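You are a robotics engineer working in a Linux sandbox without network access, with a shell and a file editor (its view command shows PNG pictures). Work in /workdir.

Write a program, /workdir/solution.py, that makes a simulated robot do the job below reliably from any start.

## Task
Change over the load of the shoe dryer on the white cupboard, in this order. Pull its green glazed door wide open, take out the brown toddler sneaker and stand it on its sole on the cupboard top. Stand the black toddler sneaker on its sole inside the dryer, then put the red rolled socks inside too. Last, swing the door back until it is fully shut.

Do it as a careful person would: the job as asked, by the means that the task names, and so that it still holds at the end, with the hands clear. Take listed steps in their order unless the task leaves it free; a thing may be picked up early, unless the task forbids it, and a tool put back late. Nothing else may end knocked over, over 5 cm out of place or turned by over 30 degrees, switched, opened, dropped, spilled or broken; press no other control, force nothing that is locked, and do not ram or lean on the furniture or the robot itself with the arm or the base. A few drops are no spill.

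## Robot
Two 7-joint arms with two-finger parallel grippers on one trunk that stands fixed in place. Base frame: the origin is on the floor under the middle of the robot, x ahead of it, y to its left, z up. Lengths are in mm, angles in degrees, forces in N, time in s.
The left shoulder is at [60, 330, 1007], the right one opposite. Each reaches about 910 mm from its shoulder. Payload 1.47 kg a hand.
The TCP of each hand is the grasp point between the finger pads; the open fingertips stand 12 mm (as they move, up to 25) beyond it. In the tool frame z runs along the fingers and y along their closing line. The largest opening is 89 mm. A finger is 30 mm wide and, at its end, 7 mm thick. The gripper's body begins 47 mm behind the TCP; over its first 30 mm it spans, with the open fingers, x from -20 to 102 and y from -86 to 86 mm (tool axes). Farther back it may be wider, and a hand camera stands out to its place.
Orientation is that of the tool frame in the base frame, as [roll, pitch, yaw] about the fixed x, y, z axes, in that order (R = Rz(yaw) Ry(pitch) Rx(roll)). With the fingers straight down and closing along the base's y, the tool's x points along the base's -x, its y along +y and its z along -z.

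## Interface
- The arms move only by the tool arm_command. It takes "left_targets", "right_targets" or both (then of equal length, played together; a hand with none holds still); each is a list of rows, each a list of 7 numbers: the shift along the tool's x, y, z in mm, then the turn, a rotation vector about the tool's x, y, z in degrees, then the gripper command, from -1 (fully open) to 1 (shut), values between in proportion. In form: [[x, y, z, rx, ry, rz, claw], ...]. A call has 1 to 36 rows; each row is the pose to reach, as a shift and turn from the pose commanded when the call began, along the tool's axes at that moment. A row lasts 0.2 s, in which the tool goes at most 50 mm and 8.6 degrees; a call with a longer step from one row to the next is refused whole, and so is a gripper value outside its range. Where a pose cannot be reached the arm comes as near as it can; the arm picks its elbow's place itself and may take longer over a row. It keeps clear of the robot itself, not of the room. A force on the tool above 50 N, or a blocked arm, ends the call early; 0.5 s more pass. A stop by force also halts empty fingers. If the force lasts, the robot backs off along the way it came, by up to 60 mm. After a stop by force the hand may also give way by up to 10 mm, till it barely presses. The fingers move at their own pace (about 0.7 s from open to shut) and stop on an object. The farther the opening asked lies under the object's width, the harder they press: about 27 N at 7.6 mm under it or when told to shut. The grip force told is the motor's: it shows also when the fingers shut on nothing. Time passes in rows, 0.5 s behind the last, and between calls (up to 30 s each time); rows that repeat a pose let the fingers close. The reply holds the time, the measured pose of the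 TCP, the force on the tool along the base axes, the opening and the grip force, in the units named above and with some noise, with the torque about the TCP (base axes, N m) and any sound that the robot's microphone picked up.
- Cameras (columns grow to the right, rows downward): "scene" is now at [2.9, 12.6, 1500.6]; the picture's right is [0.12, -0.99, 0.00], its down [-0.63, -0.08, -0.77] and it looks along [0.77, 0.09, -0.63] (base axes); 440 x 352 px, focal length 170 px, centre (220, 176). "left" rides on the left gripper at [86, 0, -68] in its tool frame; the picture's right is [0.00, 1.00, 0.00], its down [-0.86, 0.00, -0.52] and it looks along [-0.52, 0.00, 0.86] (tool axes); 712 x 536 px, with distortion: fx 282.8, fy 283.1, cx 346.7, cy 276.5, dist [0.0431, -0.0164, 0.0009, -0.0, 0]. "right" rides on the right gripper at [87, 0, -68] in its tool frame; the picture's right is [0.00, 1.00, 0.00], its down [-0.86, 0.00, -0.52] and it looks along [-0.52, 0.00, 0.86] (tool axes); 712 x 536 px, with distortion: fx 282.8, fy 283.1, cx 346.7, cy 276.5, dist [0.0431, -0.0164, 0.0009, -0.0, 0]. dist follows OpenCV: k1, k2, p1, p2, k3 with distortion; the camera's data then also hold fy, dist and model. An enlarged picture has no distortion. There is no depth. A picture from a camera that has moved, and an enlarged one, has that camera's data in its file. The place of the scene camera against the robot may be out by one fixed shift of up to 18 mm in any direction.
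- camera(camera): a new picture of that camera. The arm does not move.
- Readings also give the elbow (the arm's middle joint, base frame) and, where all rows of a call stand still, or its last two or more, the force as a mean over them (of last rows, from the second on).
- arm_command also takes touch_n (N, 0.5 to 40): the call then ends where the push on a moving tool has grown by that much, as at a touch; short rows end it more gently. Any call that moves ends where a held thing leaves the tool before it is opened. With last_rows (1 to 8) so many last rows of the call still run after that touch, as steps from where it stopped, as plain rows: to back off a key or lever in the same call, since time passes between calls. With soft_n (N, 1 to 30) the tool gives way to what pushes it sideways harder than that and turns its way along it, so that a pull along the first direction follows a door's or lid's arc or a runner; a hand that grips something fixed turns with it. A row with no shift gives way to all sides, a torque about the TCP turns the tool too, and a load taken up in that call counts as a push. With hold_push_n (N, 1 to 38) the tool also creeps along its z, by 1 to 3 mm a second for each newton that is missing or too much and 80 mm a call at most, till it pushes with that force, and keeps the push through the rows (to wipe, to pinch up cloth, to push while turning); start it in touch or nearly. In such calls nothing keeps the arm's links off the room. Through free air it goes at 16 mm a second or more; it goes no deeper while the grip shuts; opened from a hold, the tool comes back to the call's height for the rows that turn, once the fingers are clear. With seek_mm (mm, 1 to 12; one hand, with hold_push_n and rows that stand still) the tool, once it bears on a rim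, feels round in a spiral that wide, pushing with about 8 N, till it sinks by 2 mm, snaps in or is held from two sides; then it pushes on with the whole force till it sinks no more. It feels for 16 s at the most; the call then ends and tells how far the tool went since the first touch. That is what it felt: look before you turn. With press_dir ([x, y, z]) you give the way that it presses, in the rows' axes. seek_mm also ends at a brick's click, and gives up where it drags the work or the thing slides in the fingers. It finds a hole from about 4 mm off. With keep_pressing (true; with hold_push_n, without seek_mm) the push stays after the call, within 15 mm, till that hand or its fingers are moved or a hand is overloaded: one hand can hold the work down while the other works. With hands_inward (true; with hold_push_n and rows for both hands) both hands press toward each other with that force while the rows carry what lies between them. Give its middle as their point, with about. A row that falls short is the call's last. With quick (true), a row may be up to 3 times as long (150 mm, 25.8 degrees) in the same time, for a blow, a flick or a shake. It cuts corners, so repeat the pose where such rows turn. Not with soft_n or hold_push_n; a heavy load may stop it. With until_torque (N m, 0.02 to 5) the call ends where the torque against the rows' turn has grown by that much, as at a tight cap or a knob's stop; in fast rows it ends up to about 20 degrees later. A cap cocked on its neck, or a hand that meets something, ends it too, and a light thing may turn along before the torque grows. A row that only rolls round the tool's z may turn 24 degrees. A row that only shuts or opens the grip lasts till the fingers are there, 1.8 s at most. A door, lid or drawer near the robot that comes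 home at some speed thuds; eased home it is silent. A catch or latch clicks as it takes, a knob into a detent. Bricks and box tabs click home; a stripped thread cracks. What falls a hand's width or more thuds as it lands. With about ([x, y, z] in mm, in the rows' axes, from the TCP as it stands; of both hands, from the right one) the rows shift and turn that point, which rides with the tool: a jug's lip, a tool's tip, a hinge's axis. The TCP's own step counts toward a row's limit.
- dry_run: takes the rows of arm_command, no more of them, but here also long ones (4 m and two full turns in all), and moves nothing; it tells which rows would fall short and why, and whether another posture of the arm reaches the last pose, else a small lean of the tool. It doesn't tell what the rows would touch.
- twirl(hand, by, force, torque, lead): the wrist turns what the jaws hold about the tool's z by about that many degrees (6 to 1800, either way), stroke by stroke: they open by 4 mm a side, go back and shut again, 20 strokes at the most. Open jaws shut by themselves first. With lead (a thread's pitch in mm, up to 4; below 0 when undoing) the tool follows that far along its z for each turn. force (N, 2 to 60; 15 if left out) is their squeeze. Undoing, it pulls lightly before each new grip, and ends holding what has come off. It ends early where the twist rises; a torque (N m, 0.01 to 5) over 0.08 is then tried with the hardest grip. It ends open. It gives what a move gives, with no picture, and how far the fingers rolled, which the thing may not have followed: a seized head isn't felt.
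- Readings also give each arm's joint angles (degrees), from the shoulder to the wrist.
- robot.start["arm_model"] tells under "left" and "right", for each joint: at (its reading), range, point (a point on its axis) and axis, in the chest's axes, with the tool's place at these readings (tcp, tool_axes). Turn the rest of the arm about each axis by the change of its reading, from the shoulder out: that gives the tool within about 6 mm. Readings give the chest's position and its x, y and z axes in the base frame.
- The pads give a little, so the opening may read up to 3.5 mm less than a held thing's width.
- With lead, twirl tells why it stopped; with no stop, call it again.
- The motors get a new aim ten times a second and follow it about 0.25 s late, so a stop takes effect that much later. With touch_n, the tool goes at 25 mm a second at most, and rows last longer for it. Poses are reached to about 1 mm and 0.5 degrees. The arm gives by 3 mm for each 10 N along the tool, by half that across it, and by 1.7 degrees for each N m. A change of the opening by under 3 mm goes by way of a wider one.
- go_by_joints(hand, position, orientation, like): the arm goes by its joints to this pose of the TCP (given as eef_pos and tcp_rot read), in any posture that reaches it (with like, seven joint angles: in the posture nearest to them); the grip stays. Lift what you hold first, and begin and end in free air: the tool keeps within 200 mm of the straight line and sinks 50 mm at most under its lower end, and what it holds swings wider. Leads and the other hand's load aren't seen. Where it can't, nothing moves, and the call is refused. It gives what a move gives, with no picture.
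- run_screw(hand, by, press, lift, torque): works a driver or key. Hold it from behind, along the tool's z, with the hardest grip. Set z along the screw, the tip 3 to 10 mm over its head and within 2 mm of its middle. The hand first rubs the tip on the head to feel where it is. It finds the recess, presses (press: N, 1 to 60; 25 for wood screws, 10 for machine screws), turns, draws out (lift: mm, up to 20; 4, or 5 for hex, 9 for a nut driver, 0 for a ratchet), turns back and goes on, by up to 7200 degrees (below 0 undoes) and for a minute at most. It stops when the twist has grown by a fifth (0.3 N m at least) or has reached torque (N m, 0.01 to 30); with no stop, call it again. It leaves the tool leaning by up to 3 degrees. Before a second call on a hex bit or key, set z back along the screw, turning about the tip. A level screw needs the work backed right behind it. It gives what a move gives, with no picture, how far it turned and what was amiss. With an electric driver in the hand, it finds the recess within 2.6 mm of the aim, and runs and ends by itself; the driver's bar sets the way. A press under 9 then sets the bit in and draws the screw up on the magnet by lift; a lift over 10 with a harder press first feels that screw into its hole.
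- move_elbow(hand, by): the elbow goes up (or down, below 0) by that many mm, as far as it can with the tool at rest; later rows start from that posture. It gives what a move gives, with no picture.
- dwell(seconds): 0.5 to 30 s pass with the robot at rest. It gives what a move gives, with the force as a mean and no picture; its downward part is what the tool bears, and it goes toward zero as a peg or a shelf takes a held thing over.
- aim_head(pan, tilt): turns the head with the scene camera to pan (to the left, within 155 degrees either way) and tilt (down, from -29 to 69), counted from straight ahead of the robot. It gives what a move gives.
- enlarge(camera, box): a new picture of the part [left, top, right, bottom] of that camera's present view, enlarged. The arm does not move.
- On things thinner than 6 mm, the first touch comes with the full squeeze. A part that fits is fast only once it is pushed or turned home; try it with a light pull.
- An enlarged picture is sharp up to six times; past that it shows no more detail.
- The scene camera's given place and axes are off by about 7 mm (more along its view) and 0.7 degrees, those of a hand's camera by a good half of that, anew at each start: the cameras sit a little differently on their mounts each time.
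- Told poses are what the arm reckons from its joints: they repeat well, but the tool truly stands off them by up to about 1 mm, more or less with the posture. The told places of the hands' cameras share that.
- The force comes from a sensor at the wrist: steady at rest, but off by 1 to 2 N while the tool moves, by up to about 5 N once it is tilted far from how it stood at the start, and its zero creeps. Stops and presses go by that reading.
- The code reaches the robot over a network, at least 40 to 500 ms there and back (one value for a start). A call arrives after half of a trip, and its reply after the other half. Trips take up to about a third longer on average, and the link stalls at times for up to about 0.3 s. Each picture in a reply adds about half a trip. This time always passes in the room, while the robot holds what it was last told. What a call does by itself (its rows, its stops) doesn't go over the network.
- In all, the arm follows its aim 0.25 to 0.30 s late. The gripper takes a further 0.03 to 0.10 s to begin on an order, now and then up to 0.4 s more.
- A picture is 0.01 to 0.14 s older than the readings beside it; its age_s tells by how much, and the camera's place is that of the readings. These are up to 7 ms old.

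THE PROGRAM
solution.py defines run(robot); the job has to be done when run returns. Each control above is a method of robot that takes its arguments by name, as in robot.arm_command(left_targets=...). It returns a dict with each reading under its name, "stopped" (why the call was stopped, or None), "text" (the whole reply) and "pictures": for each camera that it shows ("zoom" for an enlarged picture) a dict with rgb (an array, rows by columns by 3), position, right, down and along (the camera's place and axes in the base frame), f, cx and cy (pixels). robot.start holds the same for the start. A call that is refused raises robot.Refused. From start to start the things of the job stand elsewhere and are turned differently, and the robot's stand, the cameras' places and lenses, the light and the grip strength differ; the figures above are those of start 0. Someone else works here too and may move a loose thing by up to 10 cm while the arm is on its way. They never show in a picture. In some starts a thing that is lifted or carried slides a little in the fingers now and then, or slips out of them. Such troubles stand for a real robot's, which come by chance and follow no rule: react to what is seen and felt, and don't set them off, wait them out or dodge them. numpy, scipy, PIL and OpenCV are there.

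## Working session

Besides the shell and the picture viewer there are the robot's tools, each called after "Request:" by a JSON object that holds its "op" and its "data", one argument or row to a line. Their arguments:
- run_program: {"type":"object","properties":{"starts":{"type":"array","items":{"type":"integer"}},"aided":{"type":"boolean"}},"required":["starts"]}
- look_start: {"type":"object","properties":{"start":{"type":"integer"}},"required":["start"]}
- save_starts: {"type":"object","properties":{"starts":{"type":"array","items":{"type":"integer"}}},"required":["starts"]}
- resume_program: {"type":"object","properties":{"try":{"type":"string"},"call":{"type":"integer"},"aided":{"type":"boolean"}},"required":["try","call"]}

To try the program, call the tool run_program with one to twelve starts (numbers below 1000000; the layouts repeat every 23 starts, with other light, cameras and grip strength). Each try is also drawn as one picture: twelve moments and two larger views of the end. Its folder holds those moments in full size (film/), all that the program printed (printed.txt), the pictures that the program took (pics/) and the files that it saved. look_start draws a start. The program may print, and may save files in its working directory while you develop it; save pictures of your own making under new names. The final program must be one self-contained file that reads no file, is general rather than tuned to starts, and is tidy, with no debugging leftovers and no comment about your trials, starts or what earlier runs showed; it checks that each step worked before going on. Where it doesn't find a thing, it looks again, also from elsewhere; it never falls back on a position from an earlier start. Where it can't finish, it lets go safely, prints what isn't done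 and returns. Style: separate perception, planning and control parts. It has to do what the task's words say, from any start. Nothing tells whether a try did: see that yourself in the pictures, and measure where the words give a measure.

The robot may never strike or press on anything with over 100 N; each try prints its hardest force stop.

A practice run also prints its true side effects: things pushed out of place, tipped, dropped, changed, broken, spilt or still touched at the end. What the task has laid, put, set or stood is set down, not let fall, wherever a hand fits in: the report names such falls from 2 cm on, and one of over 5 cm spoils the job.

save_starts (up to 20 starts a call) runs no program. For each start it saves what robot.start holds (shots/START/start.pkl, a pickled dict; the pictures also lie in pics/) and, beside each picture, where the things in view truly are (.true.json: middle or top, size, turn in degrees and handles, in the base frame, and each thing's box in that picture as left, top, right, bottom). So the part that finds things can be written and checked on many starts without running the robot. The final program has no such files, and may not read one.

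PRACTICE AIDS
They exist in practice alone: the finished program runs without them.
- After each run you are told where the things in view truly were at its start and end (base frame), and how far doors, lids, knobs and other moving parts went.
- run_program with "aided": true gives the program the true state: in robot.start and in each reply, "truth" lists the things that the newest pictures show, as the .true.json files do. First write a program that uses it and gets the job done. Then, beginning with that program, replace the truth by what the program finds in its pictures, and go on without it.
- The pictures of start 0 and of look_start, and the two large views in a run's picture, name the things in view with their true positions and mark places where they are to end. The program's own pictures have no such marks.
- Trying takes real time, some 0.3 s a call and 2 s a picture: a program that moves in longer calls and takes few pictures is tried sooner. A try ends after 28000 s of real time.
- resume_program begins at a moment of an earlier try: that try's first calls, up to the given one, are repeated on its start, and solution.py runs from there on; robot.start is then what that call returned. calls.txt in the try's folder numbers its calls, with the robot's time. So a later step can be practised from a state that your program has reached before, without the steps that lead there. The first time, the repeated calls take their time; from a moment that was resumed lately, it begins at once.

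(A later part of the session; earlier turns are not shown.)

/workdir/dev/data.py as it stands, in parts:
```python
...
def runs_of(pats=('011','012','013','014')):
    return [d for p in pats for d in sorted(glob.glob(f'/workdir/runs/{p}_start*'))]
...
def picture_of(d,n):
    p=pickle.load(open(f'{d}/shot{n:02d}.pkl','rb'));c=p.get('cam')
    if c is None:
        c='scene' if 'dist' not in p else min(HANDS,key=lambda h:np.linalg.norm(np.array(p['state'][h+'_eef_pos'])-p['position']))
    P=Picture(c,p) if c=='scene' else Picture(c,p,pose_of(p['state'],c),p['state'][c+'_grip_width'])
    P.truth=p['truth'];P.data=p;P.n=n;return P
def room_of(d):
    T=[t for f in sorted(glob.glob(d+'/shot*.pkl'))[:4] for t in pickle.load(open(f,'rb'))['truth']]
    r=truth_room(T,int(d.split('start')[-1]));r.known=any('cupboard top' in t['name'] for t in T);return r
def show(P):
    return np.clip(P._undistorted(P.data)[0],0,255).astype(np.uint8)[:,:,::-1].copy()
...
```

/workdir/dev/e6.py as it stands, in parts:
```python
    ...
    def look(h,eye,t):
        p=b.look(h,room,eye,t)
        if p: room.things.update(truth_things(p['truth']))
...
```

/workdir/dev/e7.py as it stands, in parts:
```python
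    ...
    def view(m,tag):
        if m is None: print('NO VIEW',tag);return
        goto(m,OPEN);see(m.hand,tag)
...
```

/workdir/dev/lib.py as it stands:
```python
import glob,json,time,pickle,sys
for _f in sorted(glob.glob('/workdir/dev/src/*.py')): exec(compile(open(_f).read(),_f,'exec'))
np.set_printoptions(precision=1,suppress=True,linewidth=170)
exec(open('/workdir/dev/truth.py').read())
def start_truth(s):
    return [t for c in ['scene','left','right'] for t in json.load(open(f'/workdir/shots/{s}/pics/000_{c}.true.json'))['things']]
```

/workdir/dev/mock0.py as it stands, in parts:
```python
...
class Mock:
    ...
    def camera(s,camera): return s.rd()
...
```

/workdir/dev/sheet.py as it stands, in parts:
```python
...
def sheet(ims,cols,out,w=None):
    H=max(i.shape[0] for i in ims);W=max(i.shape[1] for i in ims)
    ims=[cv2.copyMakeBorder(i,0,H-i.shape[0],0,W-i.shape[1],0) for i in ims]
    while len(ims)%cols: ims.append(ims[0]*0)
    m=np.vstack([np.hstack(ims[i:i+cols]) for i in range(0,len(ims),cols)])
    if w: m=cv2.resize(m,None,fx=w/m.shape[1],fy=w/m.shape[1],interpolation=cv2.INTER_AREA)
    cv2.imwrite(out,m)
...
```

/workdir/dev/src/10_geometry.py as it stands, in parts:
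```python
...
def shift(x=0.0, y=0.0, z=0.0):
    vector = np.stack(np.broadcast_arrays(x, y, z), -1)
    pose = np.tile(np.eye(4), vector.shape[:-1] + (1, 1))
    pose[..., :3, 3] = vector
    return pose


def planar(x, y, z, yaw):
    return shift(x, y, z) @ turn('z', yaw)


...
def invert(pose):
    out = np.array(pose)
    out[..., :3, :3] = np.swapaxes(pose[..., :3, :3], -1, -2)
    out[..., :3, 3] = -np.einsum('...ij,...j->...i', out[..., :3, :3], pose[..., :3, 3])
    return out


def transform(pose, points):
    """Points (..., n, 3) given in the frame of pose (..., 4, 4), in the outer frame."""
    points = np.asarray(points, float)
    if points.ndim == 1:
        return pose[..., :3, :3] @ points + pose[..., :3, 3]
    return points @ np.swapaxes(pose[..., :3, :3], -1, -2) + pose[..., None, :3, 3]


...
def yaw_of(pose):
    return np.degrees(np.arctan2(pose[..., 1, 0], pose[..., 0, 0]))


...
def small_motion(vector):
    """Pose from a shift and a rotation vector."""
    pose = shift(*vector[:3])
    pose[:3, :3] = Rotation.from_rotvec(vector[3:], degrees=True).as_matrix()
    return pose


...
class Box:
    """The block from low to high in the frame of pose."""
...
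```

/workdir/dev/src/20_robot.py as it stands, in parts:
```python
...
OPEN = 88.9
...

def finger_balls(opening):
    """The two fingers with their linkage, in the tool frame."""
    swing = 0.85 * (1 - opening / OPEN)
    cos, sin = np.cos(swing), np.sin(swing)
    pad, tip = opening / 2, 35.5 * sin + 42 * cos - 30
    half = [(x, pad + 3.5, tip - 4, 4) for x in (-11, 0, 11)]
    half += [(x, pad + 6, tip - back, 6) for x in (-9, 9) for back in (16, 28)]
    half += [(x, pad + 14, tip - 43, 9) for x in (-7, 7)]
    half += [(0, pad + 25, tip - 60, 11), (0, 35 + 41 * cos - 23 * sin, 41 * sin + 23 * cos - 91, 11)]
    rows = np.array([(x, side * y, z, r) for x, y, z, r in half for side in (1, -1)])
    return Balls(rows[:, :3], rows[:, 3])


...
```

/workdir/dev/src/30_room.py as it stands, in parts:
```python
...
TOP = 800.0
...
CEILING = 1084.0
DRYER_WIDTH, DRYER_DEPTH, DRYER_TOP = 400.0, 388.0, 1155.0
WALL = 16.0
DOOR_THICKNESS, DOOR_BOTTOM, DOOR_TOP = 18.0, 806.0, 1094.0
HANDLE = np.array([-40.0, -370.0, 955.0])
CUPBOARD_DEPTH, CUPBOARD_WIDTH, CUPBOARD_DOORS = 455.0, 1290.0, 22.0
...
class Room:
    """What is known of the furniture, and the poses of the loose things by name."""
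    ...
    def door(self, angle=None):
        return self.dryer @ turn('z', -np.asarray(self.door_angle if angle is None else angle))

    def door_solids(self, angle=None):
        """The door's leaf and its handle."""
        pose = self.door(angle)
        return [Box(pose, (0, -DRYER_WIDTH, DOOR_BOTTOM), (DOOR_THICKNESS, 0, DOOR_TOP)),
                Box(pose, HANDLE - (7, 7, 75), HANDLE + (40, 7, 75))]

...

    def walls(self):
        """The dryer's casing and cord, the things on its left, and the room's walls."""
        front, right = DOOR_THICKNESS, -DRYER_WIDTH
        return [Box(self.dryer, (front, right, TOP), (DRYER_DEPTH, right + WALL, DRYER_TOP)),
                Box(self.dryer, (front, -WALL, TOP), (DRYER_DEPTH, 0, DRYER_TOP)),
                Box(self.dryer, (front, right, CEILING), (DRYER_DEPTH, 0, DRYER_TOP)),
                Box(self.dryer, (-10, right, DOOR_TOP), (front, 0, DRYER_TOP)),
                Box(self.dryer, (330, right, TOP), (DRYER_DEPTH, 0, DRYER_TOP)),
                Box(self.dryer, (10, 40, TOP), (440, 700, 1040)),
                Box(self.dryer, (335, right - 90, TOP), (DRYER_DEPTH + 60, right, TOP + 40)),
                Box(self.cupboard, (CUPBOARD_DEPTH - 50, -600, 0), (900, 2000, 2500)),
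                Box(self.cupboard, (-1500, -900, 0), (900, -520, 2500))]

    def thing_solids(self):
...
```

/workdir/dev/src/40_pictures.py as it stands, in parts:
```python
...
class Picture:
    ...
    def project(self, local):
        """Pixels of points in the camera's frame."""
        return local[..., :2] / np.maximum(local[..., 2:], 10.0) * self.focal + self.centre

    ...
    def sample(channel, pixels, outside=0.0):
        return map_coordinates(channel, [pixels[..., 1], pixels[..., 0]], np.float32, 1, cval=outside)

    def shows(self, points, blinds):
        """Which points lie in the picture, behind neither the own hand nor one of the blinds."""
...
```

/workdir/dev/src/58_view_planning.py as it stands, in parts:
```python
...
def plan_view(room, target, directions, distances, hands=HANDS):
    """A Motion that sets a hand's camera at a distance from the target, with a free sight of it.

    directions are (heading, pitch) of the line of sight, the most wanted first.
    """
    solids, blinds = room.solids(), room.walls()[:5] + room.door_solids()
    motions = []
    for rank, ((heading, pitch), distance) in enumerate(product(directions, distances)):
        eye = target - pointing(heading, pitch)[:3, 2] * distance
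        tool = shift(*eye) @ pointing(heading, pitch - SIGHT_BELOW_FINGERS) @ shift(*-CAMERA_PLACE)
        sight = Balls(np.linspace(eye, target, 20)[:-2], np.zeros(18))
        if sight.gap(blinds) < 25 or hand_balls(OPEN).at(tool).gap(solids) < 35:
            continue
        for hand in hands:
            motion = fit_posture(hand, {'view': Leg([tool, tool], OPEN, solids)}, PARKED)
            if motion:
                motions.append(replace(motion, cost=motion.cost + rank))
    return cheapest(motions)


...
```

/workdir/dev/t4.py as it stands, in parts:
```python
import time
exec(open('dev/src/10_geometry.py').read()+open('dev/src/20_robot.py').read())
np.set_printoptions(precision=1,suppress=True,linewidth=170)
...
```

View /workdir/dev/sheet.png

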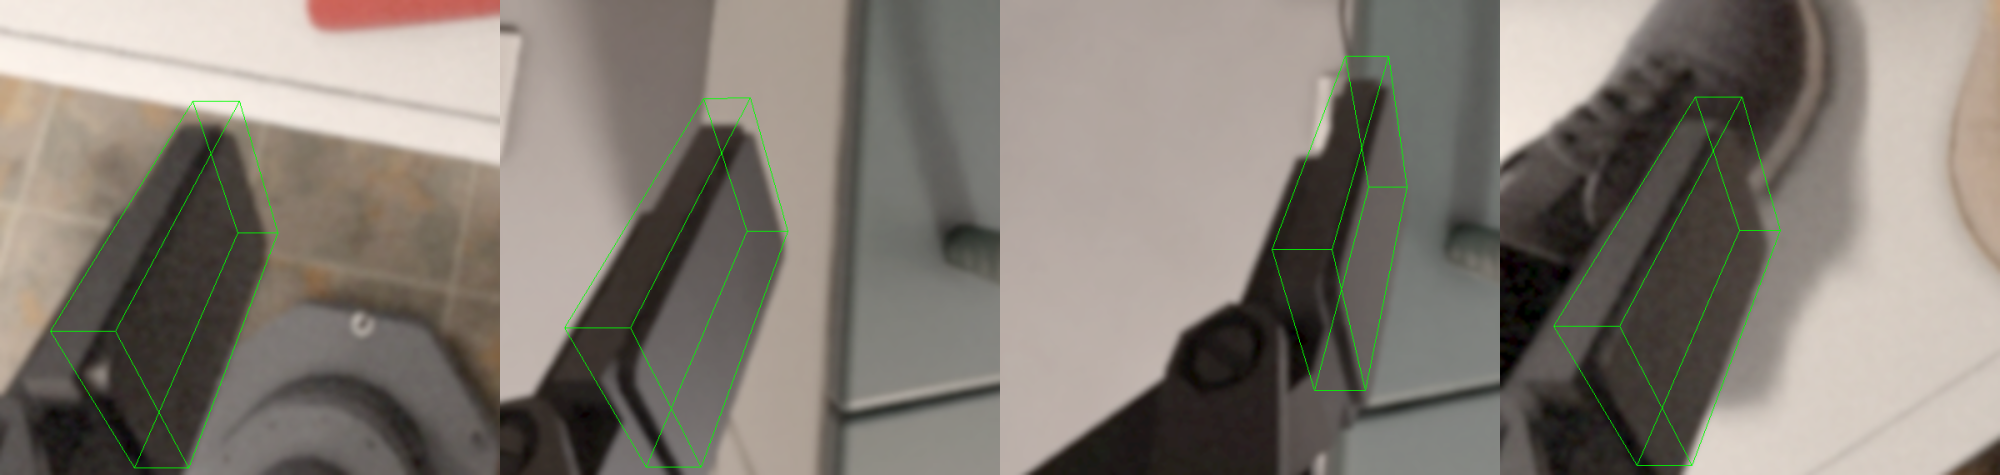

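```bash
cd /workdir; python3 - <<'E'
p='dev/src/20_robot.py';s=open(p).read()
s=s.replace('''def finger_balls(opening):
    """The two fingers with their linkage, in the tool frame."""
    swing = 0.85 * (1 - opening / OPEN)
    cos, sin = np.cos(swing), np.sin(swing)
    pad, tip = opening / 2, 35.5 * sin + 42 * cos - 30
''','''def finger_linkage(opening):
    """Cosine and sine of the linkage's swing, and how far the tips stand beyond the TCP."""
    swing = 0.85 * (1 - opening / OPEN)
    cos, sin = np.cos(swing), np.sin(swing)
    return cos, sin, 35.5 * sin + 42 * cos - 30


def finger_balls(opening):
    """The two fingers with their linkage, in the tool frame."""
    (cos, sin, tip), pad = finger_linkage(opening), opening / 2
''')
open(p,'w').write(s)
p='dev/src/30_room.py';s=open(p).read()
s=s.replace('''HANDLE = np''','''WINDOW = (-336.0, -40.0), (858.0, 1051.0)
HANDLE = np''')
s=s.replace('''    def walls(self):
        """The dryer's casing and cord, the things on its left, and the room's walls."""
        front, right = DOOR_THICKNESS, -DRYER_WIDTH
        return [Box(self.dryer, (front, right, TOP), (DRYER_DEPTH, right + WALL, DRYER_TOP)),
                Box(self.dryer, (front, -WALL, TOP), (DRYER_DEPTH, 0, DRYER_TOP)),
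                Box(self.dryer, (front, right, CEILING), (DRYER_DEPTH, 0, DRYER_TOP)),
                Box(self.dryer, (-10, right, DOOR_TOP), (front, 0, DRYER_TOP)),
                Box(self.dryer, (330, right, TOP), (DRYER_DEPTH, 0, DRYER_TOP)),
                Box(self.dryer, (10, 40, TOP), (440, 700, 1040)),
                Box(self.dryer, (335, right - 90, TOP), (DRYER_DEPTH + 60, right, TOP + 40)),
                Box(self.cupboard, (CUPBOARD_DEPTH - 50, -600, 0), (900, 2000, 2500)),
                Box(self.cupboard, (-1500, -900, 0), (900, -520, 2500))]
''','''    def casing(self):
        """The dryer's sides, roof, front panel and back."""
        front, right = DOOR_THICKNESS, -DRYER_WIDTH
        return [Box(self.dryer, (front, right, TOP), (DRYER_DEPTH, right + WALL, DRYER_TOP)),
                Box(self.dryer, (front, -WALL, TOP), (DRYER_DEPTH, 0, DRYER_TOP)),
                Box(self.dryer, (front, right, CEILING), (DRYER_DEPTH, 0, DRYER_TOP)),
                Box(self.dryer, (0, right, DOOR_TOP), (front, 0, DRYER_TOP)),
                Box(self.dryer, (330, right, TOP), (DRYER_DEPTH, 0, DRYER_TOP))]

    def walls(self):
        """The dryer's casing, controls and cord, the things on its left, and the room's walls."""
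        right = -DRYER_WIDTH
        return self.casing() + [
            Box(self.dryer, (-10, right, DOOR_TOP), (0, 0, DRYER_TOP)),
            Box(self.dryer, (335, right - 90, TOP), (DRYER_DEPTH + 60, right, TOP + 40)),
            Box(self.dryer, (10, 40, TOP), (440, 700, 1040)),
            Box(self.cupboard, (CUPBOARD_DEPTH - 50, -600, 0), (900, 2000, 2500)),
            Box(self.cupboard, (-1500, -900, 0), (900, -520, 2500))]

    def blinds(self):
        """What hides things from a camera."""
        return self.casing() + self.door_solids()
''')
open(p,'w').write(s)
p='dev/src/58_view_planning.py';s=open(p).read()
s=s.replace("room.walls()[:5] + room.door_solids()","room.blinds()")
open(p,'w').write(s)
E
cat > dev/src/42_survey.py <<'E'


# ======================================================================================
# Perception: the furniture, and how the cameras sit
# ======================================================================================

X, Y, Z = np.eye(3)
MOUNT_ERRORS = {'scene': (15, 15, 15, 0.8, 0.8, 0.8), 'right': (4, 4, 4, 0.4, 0.4, 0.4),
                'left': (4, 4, 4, 0.4, 0.4, 0.4)}


@dataclass
class Matches:
    """Points of a body and where a picture shows them: on lines with these normals."""
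    points: np.ndarray
    pixels: np.ndarray
    normals: np.ndarray
    sought: int

    def misses(self, picture, body_in_camera):
        told = picture.project(transform(body_in_camera, self.points))
        return ((told - self.pixels) * self.normals).sum(1)


class Edges:
    """Straight edges of a body, as points, and how they look in a picture.

    A segment is two ends and the normals of the two faces that meet in it. look takes the values
    of a channel inside, on and outside an edge to a strength, which is 1 for a faint edge.
    With outline, an edge counts only where just one of its faces is turned to the camera.
    """

    def __init__(self, segments, spacing, channel, look, outline=True):
        rows = []
        for a, b, first, second in np.array(segments, float):
            length = np.linalg.norm(b - a)
            count = int(np.ceil(length / spacing))
            rows += [(a + (i + 0.5) / count * (b - a), (b - a) / length, first, second)
                     for i in range(count)]
        self.points, self.along, self.first, self.second = np.swapaxes(rows, 0, 1)
        self.channel, self.look, self.outline = channel, look, outline

    def seen(self, picture, pose, blinds):
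        """For poses of the body: its points' pixels, the outward normals there, and which count."""
        points = transform(pose, self.points)
        pixels = picture.pixels(points)
        along = picture.pixels(transform(pose, self.points + self.along)) - pixels
        outward = picture.pixels(transform(pose, self.points + self.first + self.second)) - pixels
        normals = along[..., ::-1] * (1, -1) / (np.linalg.norm(along, axis=-1, keepdims=True) + 1e-9)
        normals *= np.sign((normals * outward).sum(-1, keepdims=True))
        to_eye = transform(invert(pose), picture.eye[:3, 3])[..., None, :] - self.points
        facing = [(to_eye * face).sum(-1) > 0 for face in (self.first, self.second)]
        counts = facing[0] ^ facing[1] if self.outline else facing[0] | facing[1]
        return pixels, normals, counts if blinds is None else counts & picture.shows(points, blinds)

    def strength(self, picture, pixels, normals):
        channel, along = getattr(picture, self.channel), normals[..., ::-1] * (1, -1)
        return self.look(*[sum(picture.sample(channel, pixels + across * normals + step * along)
                               for step in (-3, 0, 3)) / 3 for across in (-2, 0, 2)])

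    def support(self, picture, poses, blinds):
        """For each pose of the body, on how many of its points the picture shows an edge."""
        pixels, normals, counts = self.seen(picture, poses, blinds)
        return (np.tanh(self.strength(picture, pixels, normals) / 2) * counts).sum(-1)

    def match(self, picture, pose, blinds, reach):
        """The Matches within reach (mm) of where the edges are expected."""
        pixels, normals, counts = self.seen(picture, pose, blinds)
        points, pixels, normals = self.points[counts], pixels[counts], normals[counts]
        depth = transform(invert(picture.eye) @ pose, points)[:, 2:]
        offsets = np.clip(reach * picture.focal[0] / depth, 3, 30) * np.linspace(-1, 1, 41)
        spots = pixels[:, None] + offsets[..., None] * normals[:, None]
        strength = self.strength(picture, spots, normals[:, None])
        best = (strength * np.linspace(-1, 1, 41) ** 2 * -0.5 + strength).argmax(1)
        near = np.abs(offsets - np.take_along_axis(offsets, best[:, None], 1)) < 3
        peak = (strength * near).max(1)
        weights = np.maximum(strength - 0.6 * peak[:, None], 0) * near + 1e-9
        found = (spots * weights[..., None]).sum(1) / weights.sum(1, keepdims=True)
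        good = (peak > 1) & (best % 40 > 0)
        return Matches(points[good], found[good], normals[good], len(points))


def door_edges():
    """The rims of the green frame, front and back, outside and round the window."""
    segments = []
    for (ys, zs), out in (((-DRYER_WIDTH, 0), (DOOR_BOTTOM, DOOR_TOP)), 1), (WINDOW, -1):
        for (x, face), (i, sign) in product(((0, -X), (DOOR_THICKNESS, X)), ((0, -out), (1, out))):
            segments += [((x, ys[i], zs[0] + 8), (x, ys[i], zs[1] - 8), face, sign * Y),
                         ((x, ys[0] + 8, zs[i]), (x, ys[1] - 8, zs[i]), face, sign * Z)]
    return Edges(segments, 14.0, 'green', lambda inside, _, outside: (inside - outside) / 0.025)


def finger_edges(opening):
    """The outline of the finger pads, in the tool frame."""
    tip = finger_linkage(opening)[2] + FD[0]
    near, far, pad = FD[1], FD[2], opening / 2 + FD[3]
    segments = []
    for side in (1, -1):
        y, back = side * pad, side * (pad + FD[4])
        segments += [((near, y + side * 2, tip), (near, back - side * 2, tip), X, Z),
                     ((near - 5, y, tip), (far + 5, y, tip), -side * Y, Z),
                     ((far, y, tip - 4), (far, y, tip - 26), -side * Y, -X),
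                     ((near, back, tip - 2), (near, back, tip - 12), side * Y, X)]
    return Edges(segments, 2.0, 'light', lambda inside, _, outside: (outside - inside) / 0.25)


FD = np.array([-2.0, 13.5, -13.5, 0.0, 6.5])
DOOR_EDGES = door_edges()
SEAM = Edges([((-1, 25, TOP), (-1, 800, TOP), Z, -X)], 14.0, 'light',
             lambda inside, on, outside: ((inside + outside) / 2 - on - abs(inside - outside) / 2)
             / 0.015, outline=False)
RIGHT_RIM = Edges([((10, 0, TOP), (380, 0, TOP), Z, -Y)], 12.0, 'light',
                  lambda inside, _, outside: abs(inside - outside) / 0.08, outline=False)


def find_dryer(picture):
    """The rough pose of the shut dryer, from the green frame of its door; None if not in view."""
    (right, left), (low, high) = WINDOW
    shares = np.linspace(0.1, 0.9, 5)

    def ring(ys, zs):
        return np.array([(0, y, np.interp(s, (0, 1), zs)) for y in ys for s in shares]
                        + [(0, np.interp(s, (0, 1), ys), z) for z in zs for s in shares])

    frame = ring(((right - DRYER_WIDTH) / 2, left / 2), ((low + DOOR_BOTTOM) / 2, (high + DOOR_TOP) / 2))
    beside = np.r_[ring((right + 30, left - 30), (low + 35, high - 35)),
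                   ring((-DRYER_WIDTH - 35, 35), (DOOR_BOTTOM - 40, DOOR_TOP + 35))]
    green = cv2.GaussianBlur(np.clip(-picture.red / 0.15, 0, 1), (0, 0), 1.5)
    x, y = np.array(list(product(range(350, 1100, 12), range(-500, 1000, 12)))).T
    best, score = None, 0.4
    for yaw in range(-70, 71, 5):
        poses = planar(x, y, 0, yaw)
        on = picture.sample(green, picture.pixels(transform(poses, frame))).mean(1)
        poses, on = poses[on > score], on[on > score]
        scores = on - picture.sample(green, picture.pixels(transform(poses, beside))).mean(1)
        if scores.max(initial=0) > score:
            best, score = poses[scores.argmax()], scores.max()
    return best


def find_cupboard(pictures, room):
    """The rough pose of the cupboard under the dryer, from its front seam and right rim, or None."""
    pose, blinds = room.dryer @ shift(y=-DRYER_WIDTH - 200), room.blinds()
    x, yaw = np.array(list(product(np.arange(-170, 10, 2.0), np.arange(-20, 20, 0.4)))).T
    pivot = shift(y=DRYER_WIDTH)
    for edges, steps in ((SEAM, pivot @ planar(x, 0, 0, yaw) @ invert(pivot)),
                         (RIGHT_RIM, shift(y=np.arange(-350, 80, 1.5)))):
        poses = pose @ steps
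        support = np.concatenate([sum(edges.support(picture, part, blinds[:0]) for picture in pictures)
                                  for part in np.array_split(poses, 20)])
        if support.max() < 10:
            return None
        pose = poses[support.argmax()]
    return pose


def find_door_angle(picture, room):
    """The door's angle as the picture shows it, or None."""
    angles = np.arange(-2, 114, 0.25)
    support = DOOR_EDGES.support(picture, room.door(angles), room.casing())
    return angles[support.argmax()] if support.max() > 12 else None


class Survey:
    """Fits the furniture and the cameras' mounts to the edges in the pictures taken so far."""

    def __init__(self):
        self.mounts = {camera: np.zeros(6) for camera in MOUNT_ERRORS}
        self.pictures = []

    def place(self, picture):
        picture.eye = picture.told @ small_motion(self.mounts[picture.camera])
        return picture

    def calibrate(self, picture):
        """Correct the mount of a hand's camera by the fingers that it shows."""

    def refine(self, room, reaches):
        for reach in reaches:
            room = self._solve(room, self._match(room, reach))
        return room

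    def _match(self, room, reach):
        found = []
        for picture in map(self.place, self.pictures):
            found.append((picture, 'dryer', DOOR_EDGES.match(picture, room.dryer, room.casing(), reach)))
            found += [(picture, 'cupboard', edges.match(picture, room.cupboard, room.blinds(), min(reach, 8)))
                      for edges in (SEAM, RIGHT_RIM)]
            if picture.tool is not None:
                fingers = finger_edges(picture.opening).match(picture, picture.tool, None, min(reach, 8))
                found.append((picture, 'tool', fingers))
        return found

    def _solve(self, room, found):
        errors = np.array(list(MOUNT_ERRORS.values()))

        def unpack(values):
            bodies = {'dryer': room.dryer @ planar(*values[:2], 0, values[2]),
                      'cupboard': room.cupboard @ planar(*values[3:5], 0, values[5])}
            return bodies, dict(zip(MOUNT_ERRORS, values[6:].reshape(-1, 6)))

        def misses(values):
            bodies, mounts = unpack(values)
            mounts = {camera: small_motion(mount) for camera, mount in mounts.items()}
            pixels = np.concatenate([
                matches.misses(picture, invert(picture.told @ mounts[picture.camera])
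                               @ bodies.get(body, picture.tool)) for picture, body, matches in found])
            robust = np.sign(pixels) * np.sqrt(np.log1p((pixels / 1.2) ** 2)) / 2
            return np.r_[robust, values[:6] / 50, values[6:] / errors.ravel()]

        start = np.r_[np.zeros(6), *self.mounts.values()]
        bodies, self.mounts = unpack(least_squares(misses, start, max_nfev=12, x_scale='jac').x)
        return replace(room, **bodies)
E
cat > dev/p2.py <<'E'
exec(open('/workdir/dev/lib.py').read());exec(open('/workdir/dev/data.py').read())
def err(a,b):
    e=invert(b)@a;return np.r_[e[:2,3],yaw_of(e)]
def draw(P,found):
    im=show(P)
    for Q,b,m in found:
        if Q is P:
            for q in m.pixels: cv2.circle(im,tuple(np.int32(q*8+.5)),12,{'dryer':(0,0,255),'cupboard':(255,0,0),'tool':(0,255,255)}[b],-1,cv2.LINE_AA,3)
    return cv2.resize(im,(712,536))
if __name__=='__main__':
  ims=[]
  for d in runs_of():
    T=room_of(d);t=time.time();S=Survey()
    D=find_dryer(picture_of(d,0));t1=time.time()-t
    room=Room(D,D@shift(-60,-700));Pz=picture_of(d,1)
    C=find_cupboard([Pz],room);t2=time.time()-t
    print(d[-12:],'dryer',err(D,T.dryer),'cup',C is not None and err(C,T.cupboard),round(t1,1),round(t2,1))
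    if C is not None: room.cupboard=C
    S.pictures=[Pz];room=S.refine(room,(25,12));print('    scene',err(room.dryer,T.dryer),err(room.cupboard,T.cupboard))
    S.pictures.append(picture_of(d,2));room=S.refine(room,(30,20,10,6));print('    top  ',err(room.dryer,T.dryer),err(room.cupboard,T.cupboard))
    S.pictures.append(picture_of(d,5 if '011' in d else 3));room=S.refine(room,(12,8,5));print('    hover',err(room.dryer,T.dryer),err(room.cupboard,T.cupboard),*S.mounts.values(),round(time.time()-t,1))
    f=S._match(room,6);ims+=[draw(P,f) for P in S.pictures]
  sheet(ims[:18],6,'dev/sheet.png',2400)
E
export OMP_NUM_THREADS=1 OPENBLAS_NUM_THREADS=1; python3 dev/p2.py
```

```text
s/011_start1 dryer [18.4 12.7 -1.9] cup [-1.3  9.7 -0. ] 0.3 0.5
    scene [ 4.7 -4.9  0.9] [ 5.1 -6.2  0.7]
    top   [-0.7  0.4  0.4] [-1.5 -4.7  0.3]
    hover [0.1 0.8 0.2] [-0.5 -7.4  0.1] [-18.6   9.9  -6.1   0.5   1.3  -0.3] [ 2.8 -0.1 -1.3  0.1 -0.1  0.2] [0. 0. 0. 0. 0. 0.] 1.1
s/011_start3 dryer [46.4 -8.8 -4.6] cup False 0.3 0.5
    scene [  8.  -16.4  -0. ] [-79.5 -16.2  -0.3]
    top   [ 13.9 -21.7  -0.7] [-83.4 -18.7  -1.2]
    hover [  7.6 -17.5   0.8] [-79.2 -25.1  -0.3] [-8.   5.4  3.3 -0.4  0.8 -0.6] [ 0.1  2.8  2.3 -0.2 -0.3  0. ] [ 3.6 -0.7  7.   0.4 -0.2  0.1] 1.1
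s/011_start4 dryer [-8.1 -1.5  1.1] cup [-11.6 -17.7   0.2] 0.3 0.5
    scene [-13.4  -6.6   0. ] [-20.1  -9.4   0.2]
    top   [-22.6  -3.6   0.4] [-26.9  -5.5   0.3]
    hover [-17.7  -3.   -0.2] [-25.5  -5.5   0.2] [-2.2 12.8  7.6  0.2 -0.1  0.1] [-0.7  2.3 -7.4 -0.1  0.  -0. ] [ 0.5  1.9  5.3  0.9 -0.  -0.4] 1.1
s/011_start9 dryer [ 6.   3.  -0.5] cup [-14.8  -8.   -0.4] 0.3 0.5
    scene [-12.6 -10.7   0.5] [-18.2 -15.9   0.2]
    top   [-17.8 -12.    1.5] [-13.2 -20.    1. ]
    hover [-19.1  -4.2   2.3] [-13.3  -8.1   0.7] [-2.4  2.1  2.6 -0.3 -0.1 -0.7] [-0.2 -2.6 -3.1  0.1  0.1  0.1] [-0.3  0.7  2.1  0.4 -0.1 -0. ] 1.1
/012_start10 dryer [38.  8. -5.] cup [-1.2 -0.  -0.6] 0.3 0.5
    scene [12.1 -6.8  0.3] [ 2.7 -8.7 -0.1]
    top   [11.2 -1.8 -2.1] [-1.  -5.2  0.1]
    hover [13.1  1.5 -2.3] [-1.4 -5.5 -0. ] [-11.6  -0.1  -6.9  -0.2   0.5  -0.2] [-1.5  1.3  1.2  0.2 -0.1  0.3] [0. 0. 0. 0. 0. 0.] 1.0
/012_start12 dryer [4. 8. 0.] cup [-13.6   0.5  -0.8] 0.3 0.5
    scene [-0.9  2.8 -0.3] [-14.4  -2.5  -0.5]
    top   [-1.4  1.   0.1] [-10.8  -5.8  -0.1]
    hover [ 7.4  1.7 -0. ] [-1.3 -5.8  0.1] [  3.6 -10.7   3.   -0.4  -0.   -0.4] [-0.   0.6 -0.5 -0.2 -0.  -0.4] [0. 0. 0. 0. 0. 0.] 1.0
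/012_start13 dryer [ 12.7 -31.4  -1.9] cup [ -4.1 -11.4  -0.2] 0.2 0.5
    scene [22.  -8.5  0.6] [ 14.  -20.5   0. ]
    top   [10.7 -5.3  0.5] [  2.2 -15.3   0. ]
    hover [5.8 1.  1.3] [ 2.1 -7.9  0.2] [ -8.8  -6.8 -12.9  -0.1  -0.2  -0.1] [-0.1  5.7  4.5  0.1  0.3  0.1] [0. 0. 0. 0. 0. 0.] 1.1
s/012_start5 dryer [ 16. -18.   0.] cup [  0.3 -36.   -0.8] 0.2 0.5
    scene [  6.3 -28.3  -0. ] [ -8.1 -34.9  -0.5]
    top   [  3.8 -21.4   0.5] [ -0.4 -30.2   0.3]
    hover [ -2.4 -16.6   1.9] [ -2.1 -24.1  -0.1] [-9.3  7.2  4.9  0.2 -0.1 -0.6] [ 1.3 -2.4 -1.4 -0.1 -0.   0.1] [-0.2 -2.1 -2.4  0.4  0.1 -0.1] 1.1
s/012_start7 dryer [24. -6. -5.] cup [ -9.9 -23.2  -0.2] 0.2 0.4
    scene [ -3.6 -20.2   0.3] [-13.4 -25.2   0. ]
    top   [-14.4 -23.7   0.6] [-22.4 -29.1   0.1]
    hover [ -7.9 -30.3  -0.3] [-20.3 -33.1  -0.1] [10.1 -0.4 -6.  -0.6 -0.   0.1] [-0.8  2.6 -3.4  0.6  0.4  0.2] [0. 0. 0. 0. 0. 0.] 1.0
s/012_start8 dryer [ 26. -14.   0.] cup [ 11.  -27.5  -0. ] 0.2 0.4
    scene [  7.1 -19.3   0.2] [ -0.8 -22.4   0.1]
    top   [  5.7 -19.6   0.2] [  0.6 -24.    0.3]
    hover [  5.9 -29.    0.5] [  1.  -29.1   0.4] [14.6 -1.4  2.3 -0.8 -0.5 -0.1] [-3.6  2.1 -1.2  0.1  0.5  0.1] [0. 0. 0. 0. 0. 0.] 1.0
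```

```bash
cd /workdir; python3 - <<'E'
p='dev/src/42_survey.py';s=open(p).read()
s=s[:s.index('class Survey:')]+'''class Survey:
    """Fits the furniture and the cameras' mounts to the edges in the pictures taken so far."""

    def __init__(self):
        self.mounts = {camera: np.zeros(6) for camera in MOUNT_ERRORS}
        self.found = []

    def place(self, picture):
        picture.eye = picture.told @ small_motion(self.mounts[picture.camera])
        return picture

    def add(self, picture, room, doubt):
        """The room, corrected by a picture of the shut dryer; it may be off by doubt (mm)."""
        bodies, earlier = self._aligned(self.place(picture), room, doubt), self.found
        for reach in (14, 9, 6):
            self.found = earlier + self._match(self.place(picture), replace(room, **bodies), reach)
            bodies = self._solve(bodies)
        return replace(room, **bodies)

    @staticmethod
    def _aligned(picture, room, doubt):
        """The furniture, shifted to where the picture bears it out best."""
        steps = np.linspace(-doubt, doubt, 41)
        shifts = shift(*np.array(list(product(steps, steps))).T)
        support = (DOOR_EDGES.support(picture, shifts @ room.dryer, ())
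                   + SEAM.support(picture, shifts @ room.cupboard, ())
                   + RIGHT_RIM.support(picture, shifts @ room.cupboard, ()))
        best = shifts[support.argmax()]
        return {'dryer': best @ room.dryer, 'cupboard': best @ room.cupboard}

    @staticmethod
    def _match(picture, room, reach):
        found = [('dryer', DOOR_EDGES.match(picture, room.dryer, room.casing(), reach))]
        found += [('cupboard', edges.match(picture, room.cupboard, room.blinds(), reach))
                  for edges in (SEAM, RIGHT_RIM)]
        if picture.tool is not None:
            fingers = finger_edges(picture.opening).match(picture, picture.tool, None, reach / 2)
            found.append(('tool', fingers))
        return [(picture, body, matches) for body, matches in found]

    def _solve(self, start):
        errors = np.ravel(list(MOUNT_ERRORS.values()))

        def unpack(values):
            bodies = {name: pose @ planar(x, y, 0, yaw) for (name, pose), (x, y, yaw)
                      in zip(start.items(), values[:6].reshape(2, 3))}
            return bodies, dict(zip(MOUNT_ERRORS, values[6:].reshape(-1, 6)))

        def misses(values):
            bodies, mounts = unpack(values)
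            mounts = {camera: small_motion(mount) for camera, mount in mounts.items()}
            pixels = np.concatenate([
                matches.misses(picture, invert(picture.told @ mounts[picture.camera])
                               @ bodies.get(body, picture.tool))
                for picture, body, matches in self.found])
            return np.r_[0.4 * pixels / (1 + pixels ** 2) ** 0.25, values[:6] / 80, values[6:] / errors]

        values = np.r_[np.zeros(6), np.ravel(list(self.mounts.values()))]
        bodies, self.mounts = unpack(least_squares(misses, values, method='lm', max_nfev=600).x)
        return bodies
'''
open(p,'w').write(s)
p='dev/p2.py';s=open(p).read()
s=s[:s.index("    S.pictures=[Pz]")]+'''    Ps=[Pz,picture_of(d,2),picture_of(d,5 if '011' in d else 3)]
    for P,doubt in zip(Ps,(40,50,15)):
        room=S.add(P,room,doubt);print('    ',err(room.dryer,T.dryer),err(room.cupboard,T.cupboard),[(len(m.points),m.sought) for Q,b,m in S.found if Q is P])
    print('    ',*S.mounts.values(),round(time.time()-t,1))
    ims+=[draw(P,S.found) for P in Ps]
  sheet(ims[3:21],6,'dev/sheet.png',2400)
'''
open(p,'w').write(s)
E
export OMP_NUM_THREADS=1 OPENBLAS_NUM_THREADS=1; python3 dev/p2.py
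```

```text
s/011_start1 dryer [18.4 12.7 -1.9] cup [-1.3  9.7 -0. ] 0.3 0.5
     [ 4.4 -5.1  1.1] [ 5.7 -6.2  0.6] [(134, 134), (48, 56), (30, 30)]
     [-33.4 -23.4   0.4] [-43.8 -11.3  -0.1] [(32, 83), (1, 27), (22, 22), (44, 54)]
     [-40.9  -3.9   1.9] [-36.1  -6.9   0.6] [(11, 53), (0, 34), (25, 31), (54, 54)]
     [-23.5  24.3 -33.1  -0.4   1.1  -0.5] [ 3.1 -0.4 -1.9  0.3 -0.3 -0. ] [0. 0. 0. 0. 0. 0.] 2.1
s/011_start3 dryer [46.4 -8.8 -4.6] cup False 0.3 0.5
     [  6.6 -16.3   0. ] [-81.  -15.7  -0.4] [(131, 131), (5, 52), (28, 31)]
     [-27.1  -7.1   0.9] [-107.9   -6.4    0.1] [(19, 31), (0, 11), (22, 22), (54, 54)]
     [-22.2 -18.1  -0.4] [-106.1   -7.8    0. ] [(37, 119), (9, 34), (0, 0), (38, 54)]
     [14.2 16.8 -6.8 -1.3 -0.6  0.1] [-1.1  3.6  2.   0.2  0.3  0.2] [ 5.1 -2.3  0.2  0.5  0.2 -0.4] 3.9
s/011_start4 dryer [-8.1 -1.5  1.1] cup [-11.6 -17.7   0.2] 0.3 0.5
     [-14.5  -6.7   0.1] [-20.4  -9.4   0.2] [(133, 134), (44, 56), (31, 31)]
     [ 9.   2.1 -1.7] [-2.1 -4.1  0.2] [(19, 45), (27, 29), (31, 31), (50, 54)]
     [ 3.4  1.9 -0.1] [-2.6 -4.5  0.1] [(93, 118), (38, 38), (0, 0), (44, 54)]
     [-10.2   1.9  20.7   0.5   0.2  -0.1] [-0.8  2.3 -6.9 -0.3  0.1  0.1] [ 0.8  2.2  5.3  0.8 -0.1 -0.1] 2.3
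s/011_start9 dryer [ 6.   3.  -0.5] cup [-14.8  -8.   -0.4] 0.3 0.5
     [-14.  -10.9   0.6] [-18.6 -15.6   0.2] [(131, 134), (56, 56), (26, 31)]
     [ 5.8  1.4 -1.2] [-0.4 -3.6  0.1] [(32, 70), (25, 28), (19, 19), (53, 54)]
     [ 4.9  5.4 -0.7] [-0.2 -3.8  0.2] [(97, 119), (38, 38), (0, 0), (43, 54)]
     [-14.9  -1.9  14.2   0.2   0.5  -0.5] [ 0.2 -2.3 -2.5 -0.1 -0.1  0. ] [-1.   4.8  0.3  0.6 -0.2 -0. ] 2.5
/012_start10 dryer [38.  8. -5.] cup [-1.2 -0.  -0.6] 0.3 0.5
     [11.6 -6.8  0.3] [ 2.7 -8.4 -0.1] [(130, 134), (54, 55), (31, 31)]
     [ 9.  -1.5 -1.9] [-1.6 -5.1  0.2] [(22, 45), (24, 24), (31, 31), (54, 54)]
     [12.9  1.  -2.2] [-1.5 -5.4 -0.1] [(72, 84), (37, 37), (28, 28), (54, 54)]
     [-10.8  -0.3  -6.4  -0.2   0.5  -0.2] [-1.5  1.3  1.2  0.2 -0.1  0.3] [0. 0. 0. 0. 0. 0.] 2.4
/012_start12 dryer [4. 8. 0.] cup [-13.6   0.5  -0.8] 0.3 0.5
     [-0.6  2.6 -0.2] [-13.2  -2.6  -0.5] [(127, 134), (55, 56), (31, 31)]
     [11.7  3.3 -1.6] [-0.9 -5.6 -0.1] [(11, 45), (24, 24), (31, 31), (54, 54)]
     [6.  0.9 0.4] [-1.8 -5.  -0. ] [(77, 85), (37, 37), (28, 28), (54, 54)]
     [ 5.  -9.   2.9 -0.3 -0.1 -0.4] [-0.3  1.8 -0.5 -0.  -0.1 -0.2] [0. 0. 0. 0. 0. 0.] 2.6
/012_start13 dryer [ 12.7 -31.4  -1.9] cup [ -4.1 -11.4  -0.2] 0.3 0.5
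     [18.3 -8.7  1. ] [12.6 12.1 -0. ] [(128, 134), (33, 56), (9, 31)]
     [  8.8 -21.9   0.6] [ 1.  -3.5  0.1] [(10, 74), (31, 36), (31, 31), (51, 54)]
     [ 11.6 -29.6  -0. ] [-0.2 -7.4 -0.1] [(52, 123), (49, 49), (12, 18), (54, 54)]
     [ 12.7  -4.7 -16.6  -0.3   0.3   0.1] [ 0.6  5.6  2.1 -0.1  0.3  0.3] [0. 0. 0. 0. 0. 0.] 2.4
s/012_start5 dryer [ 16. -18.   0.] cup [  0.3 -36.   -0.8] 0.3 0.5
     [  5.9 -28.7   0.1] [ -7.5 -35.3  -0.6] [(122, 134), (54, 56), (31, 31)]
     [ 9.5  1.6 -1.9] [-2.  -4.5  0.1] [(20, 45), (24, 24), (31, 31), (54, 54)]
     [5.1 2.9 0.2] [-1.9 -4.6 -0. ] [(95, 122), (42, 42), (0, 0), (54, 54)]
     [-23.5   0.3   9.3  -0.1  -0.3  -0.5] [ 1.3 -2.2 -1.3 -0.1  0.   0.2] [-0.3 -1.7 -2.4  0.5  0.2 -0. ] 2.3
s/012_start7 dryer [24. -6. -5.] cup [ -9.9 -23.2  -0.2] 0.3 0.5
     [ -4.3 -20.5   0.5] [-12.8 -25.6   0. ] [(131, 134), (54, 56), (31, 31)]
     [ 3.3 -3.4  0.8] [ 0.6 -7.8  0.4] [(8, 49), (35, 35), (31, 31), (53, 54)]
     [ 4.8 -1.5  1. ] [-0.1 -8.1  0.2] [(78, 87), (37, 37), (22, 28), (54, 54)]
     [-15.6  -8.2   4.5  -0.1  -0.1  -0.2] [ 1.1  3.5 -2.4  0.1 -0.1  0.1] [0. 0. 0. 0. 0. 0.] 2.5
s/012_start8 dryer [ 26. -14.   0.] cup [ 11.  -27.5  -0. ] 0.3 0.5
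     [  6.3 -19.3   0.3] [ -0.4 -22.4   0.1] [(133, 134), (56, 56), (31, 31)]
     [10.7 -0.4 -2.1] [-1.1 -4.9  0.2] [(24, 48), (24, 24), (28, 31), (54, 54)]
     [15.1 -0.1 -2.4] [-1.3 -5.7 -0.2] [(72, 85), (37, 37), (22, 28), (54, 54)]
     [-18.    3.8   3.5  -0.3  -0.    0.3] [-2.3  1.6 -0.5 -0.1  0.1  0.4] [0. 0. 0. 0. 0. 0.] 2.4
```

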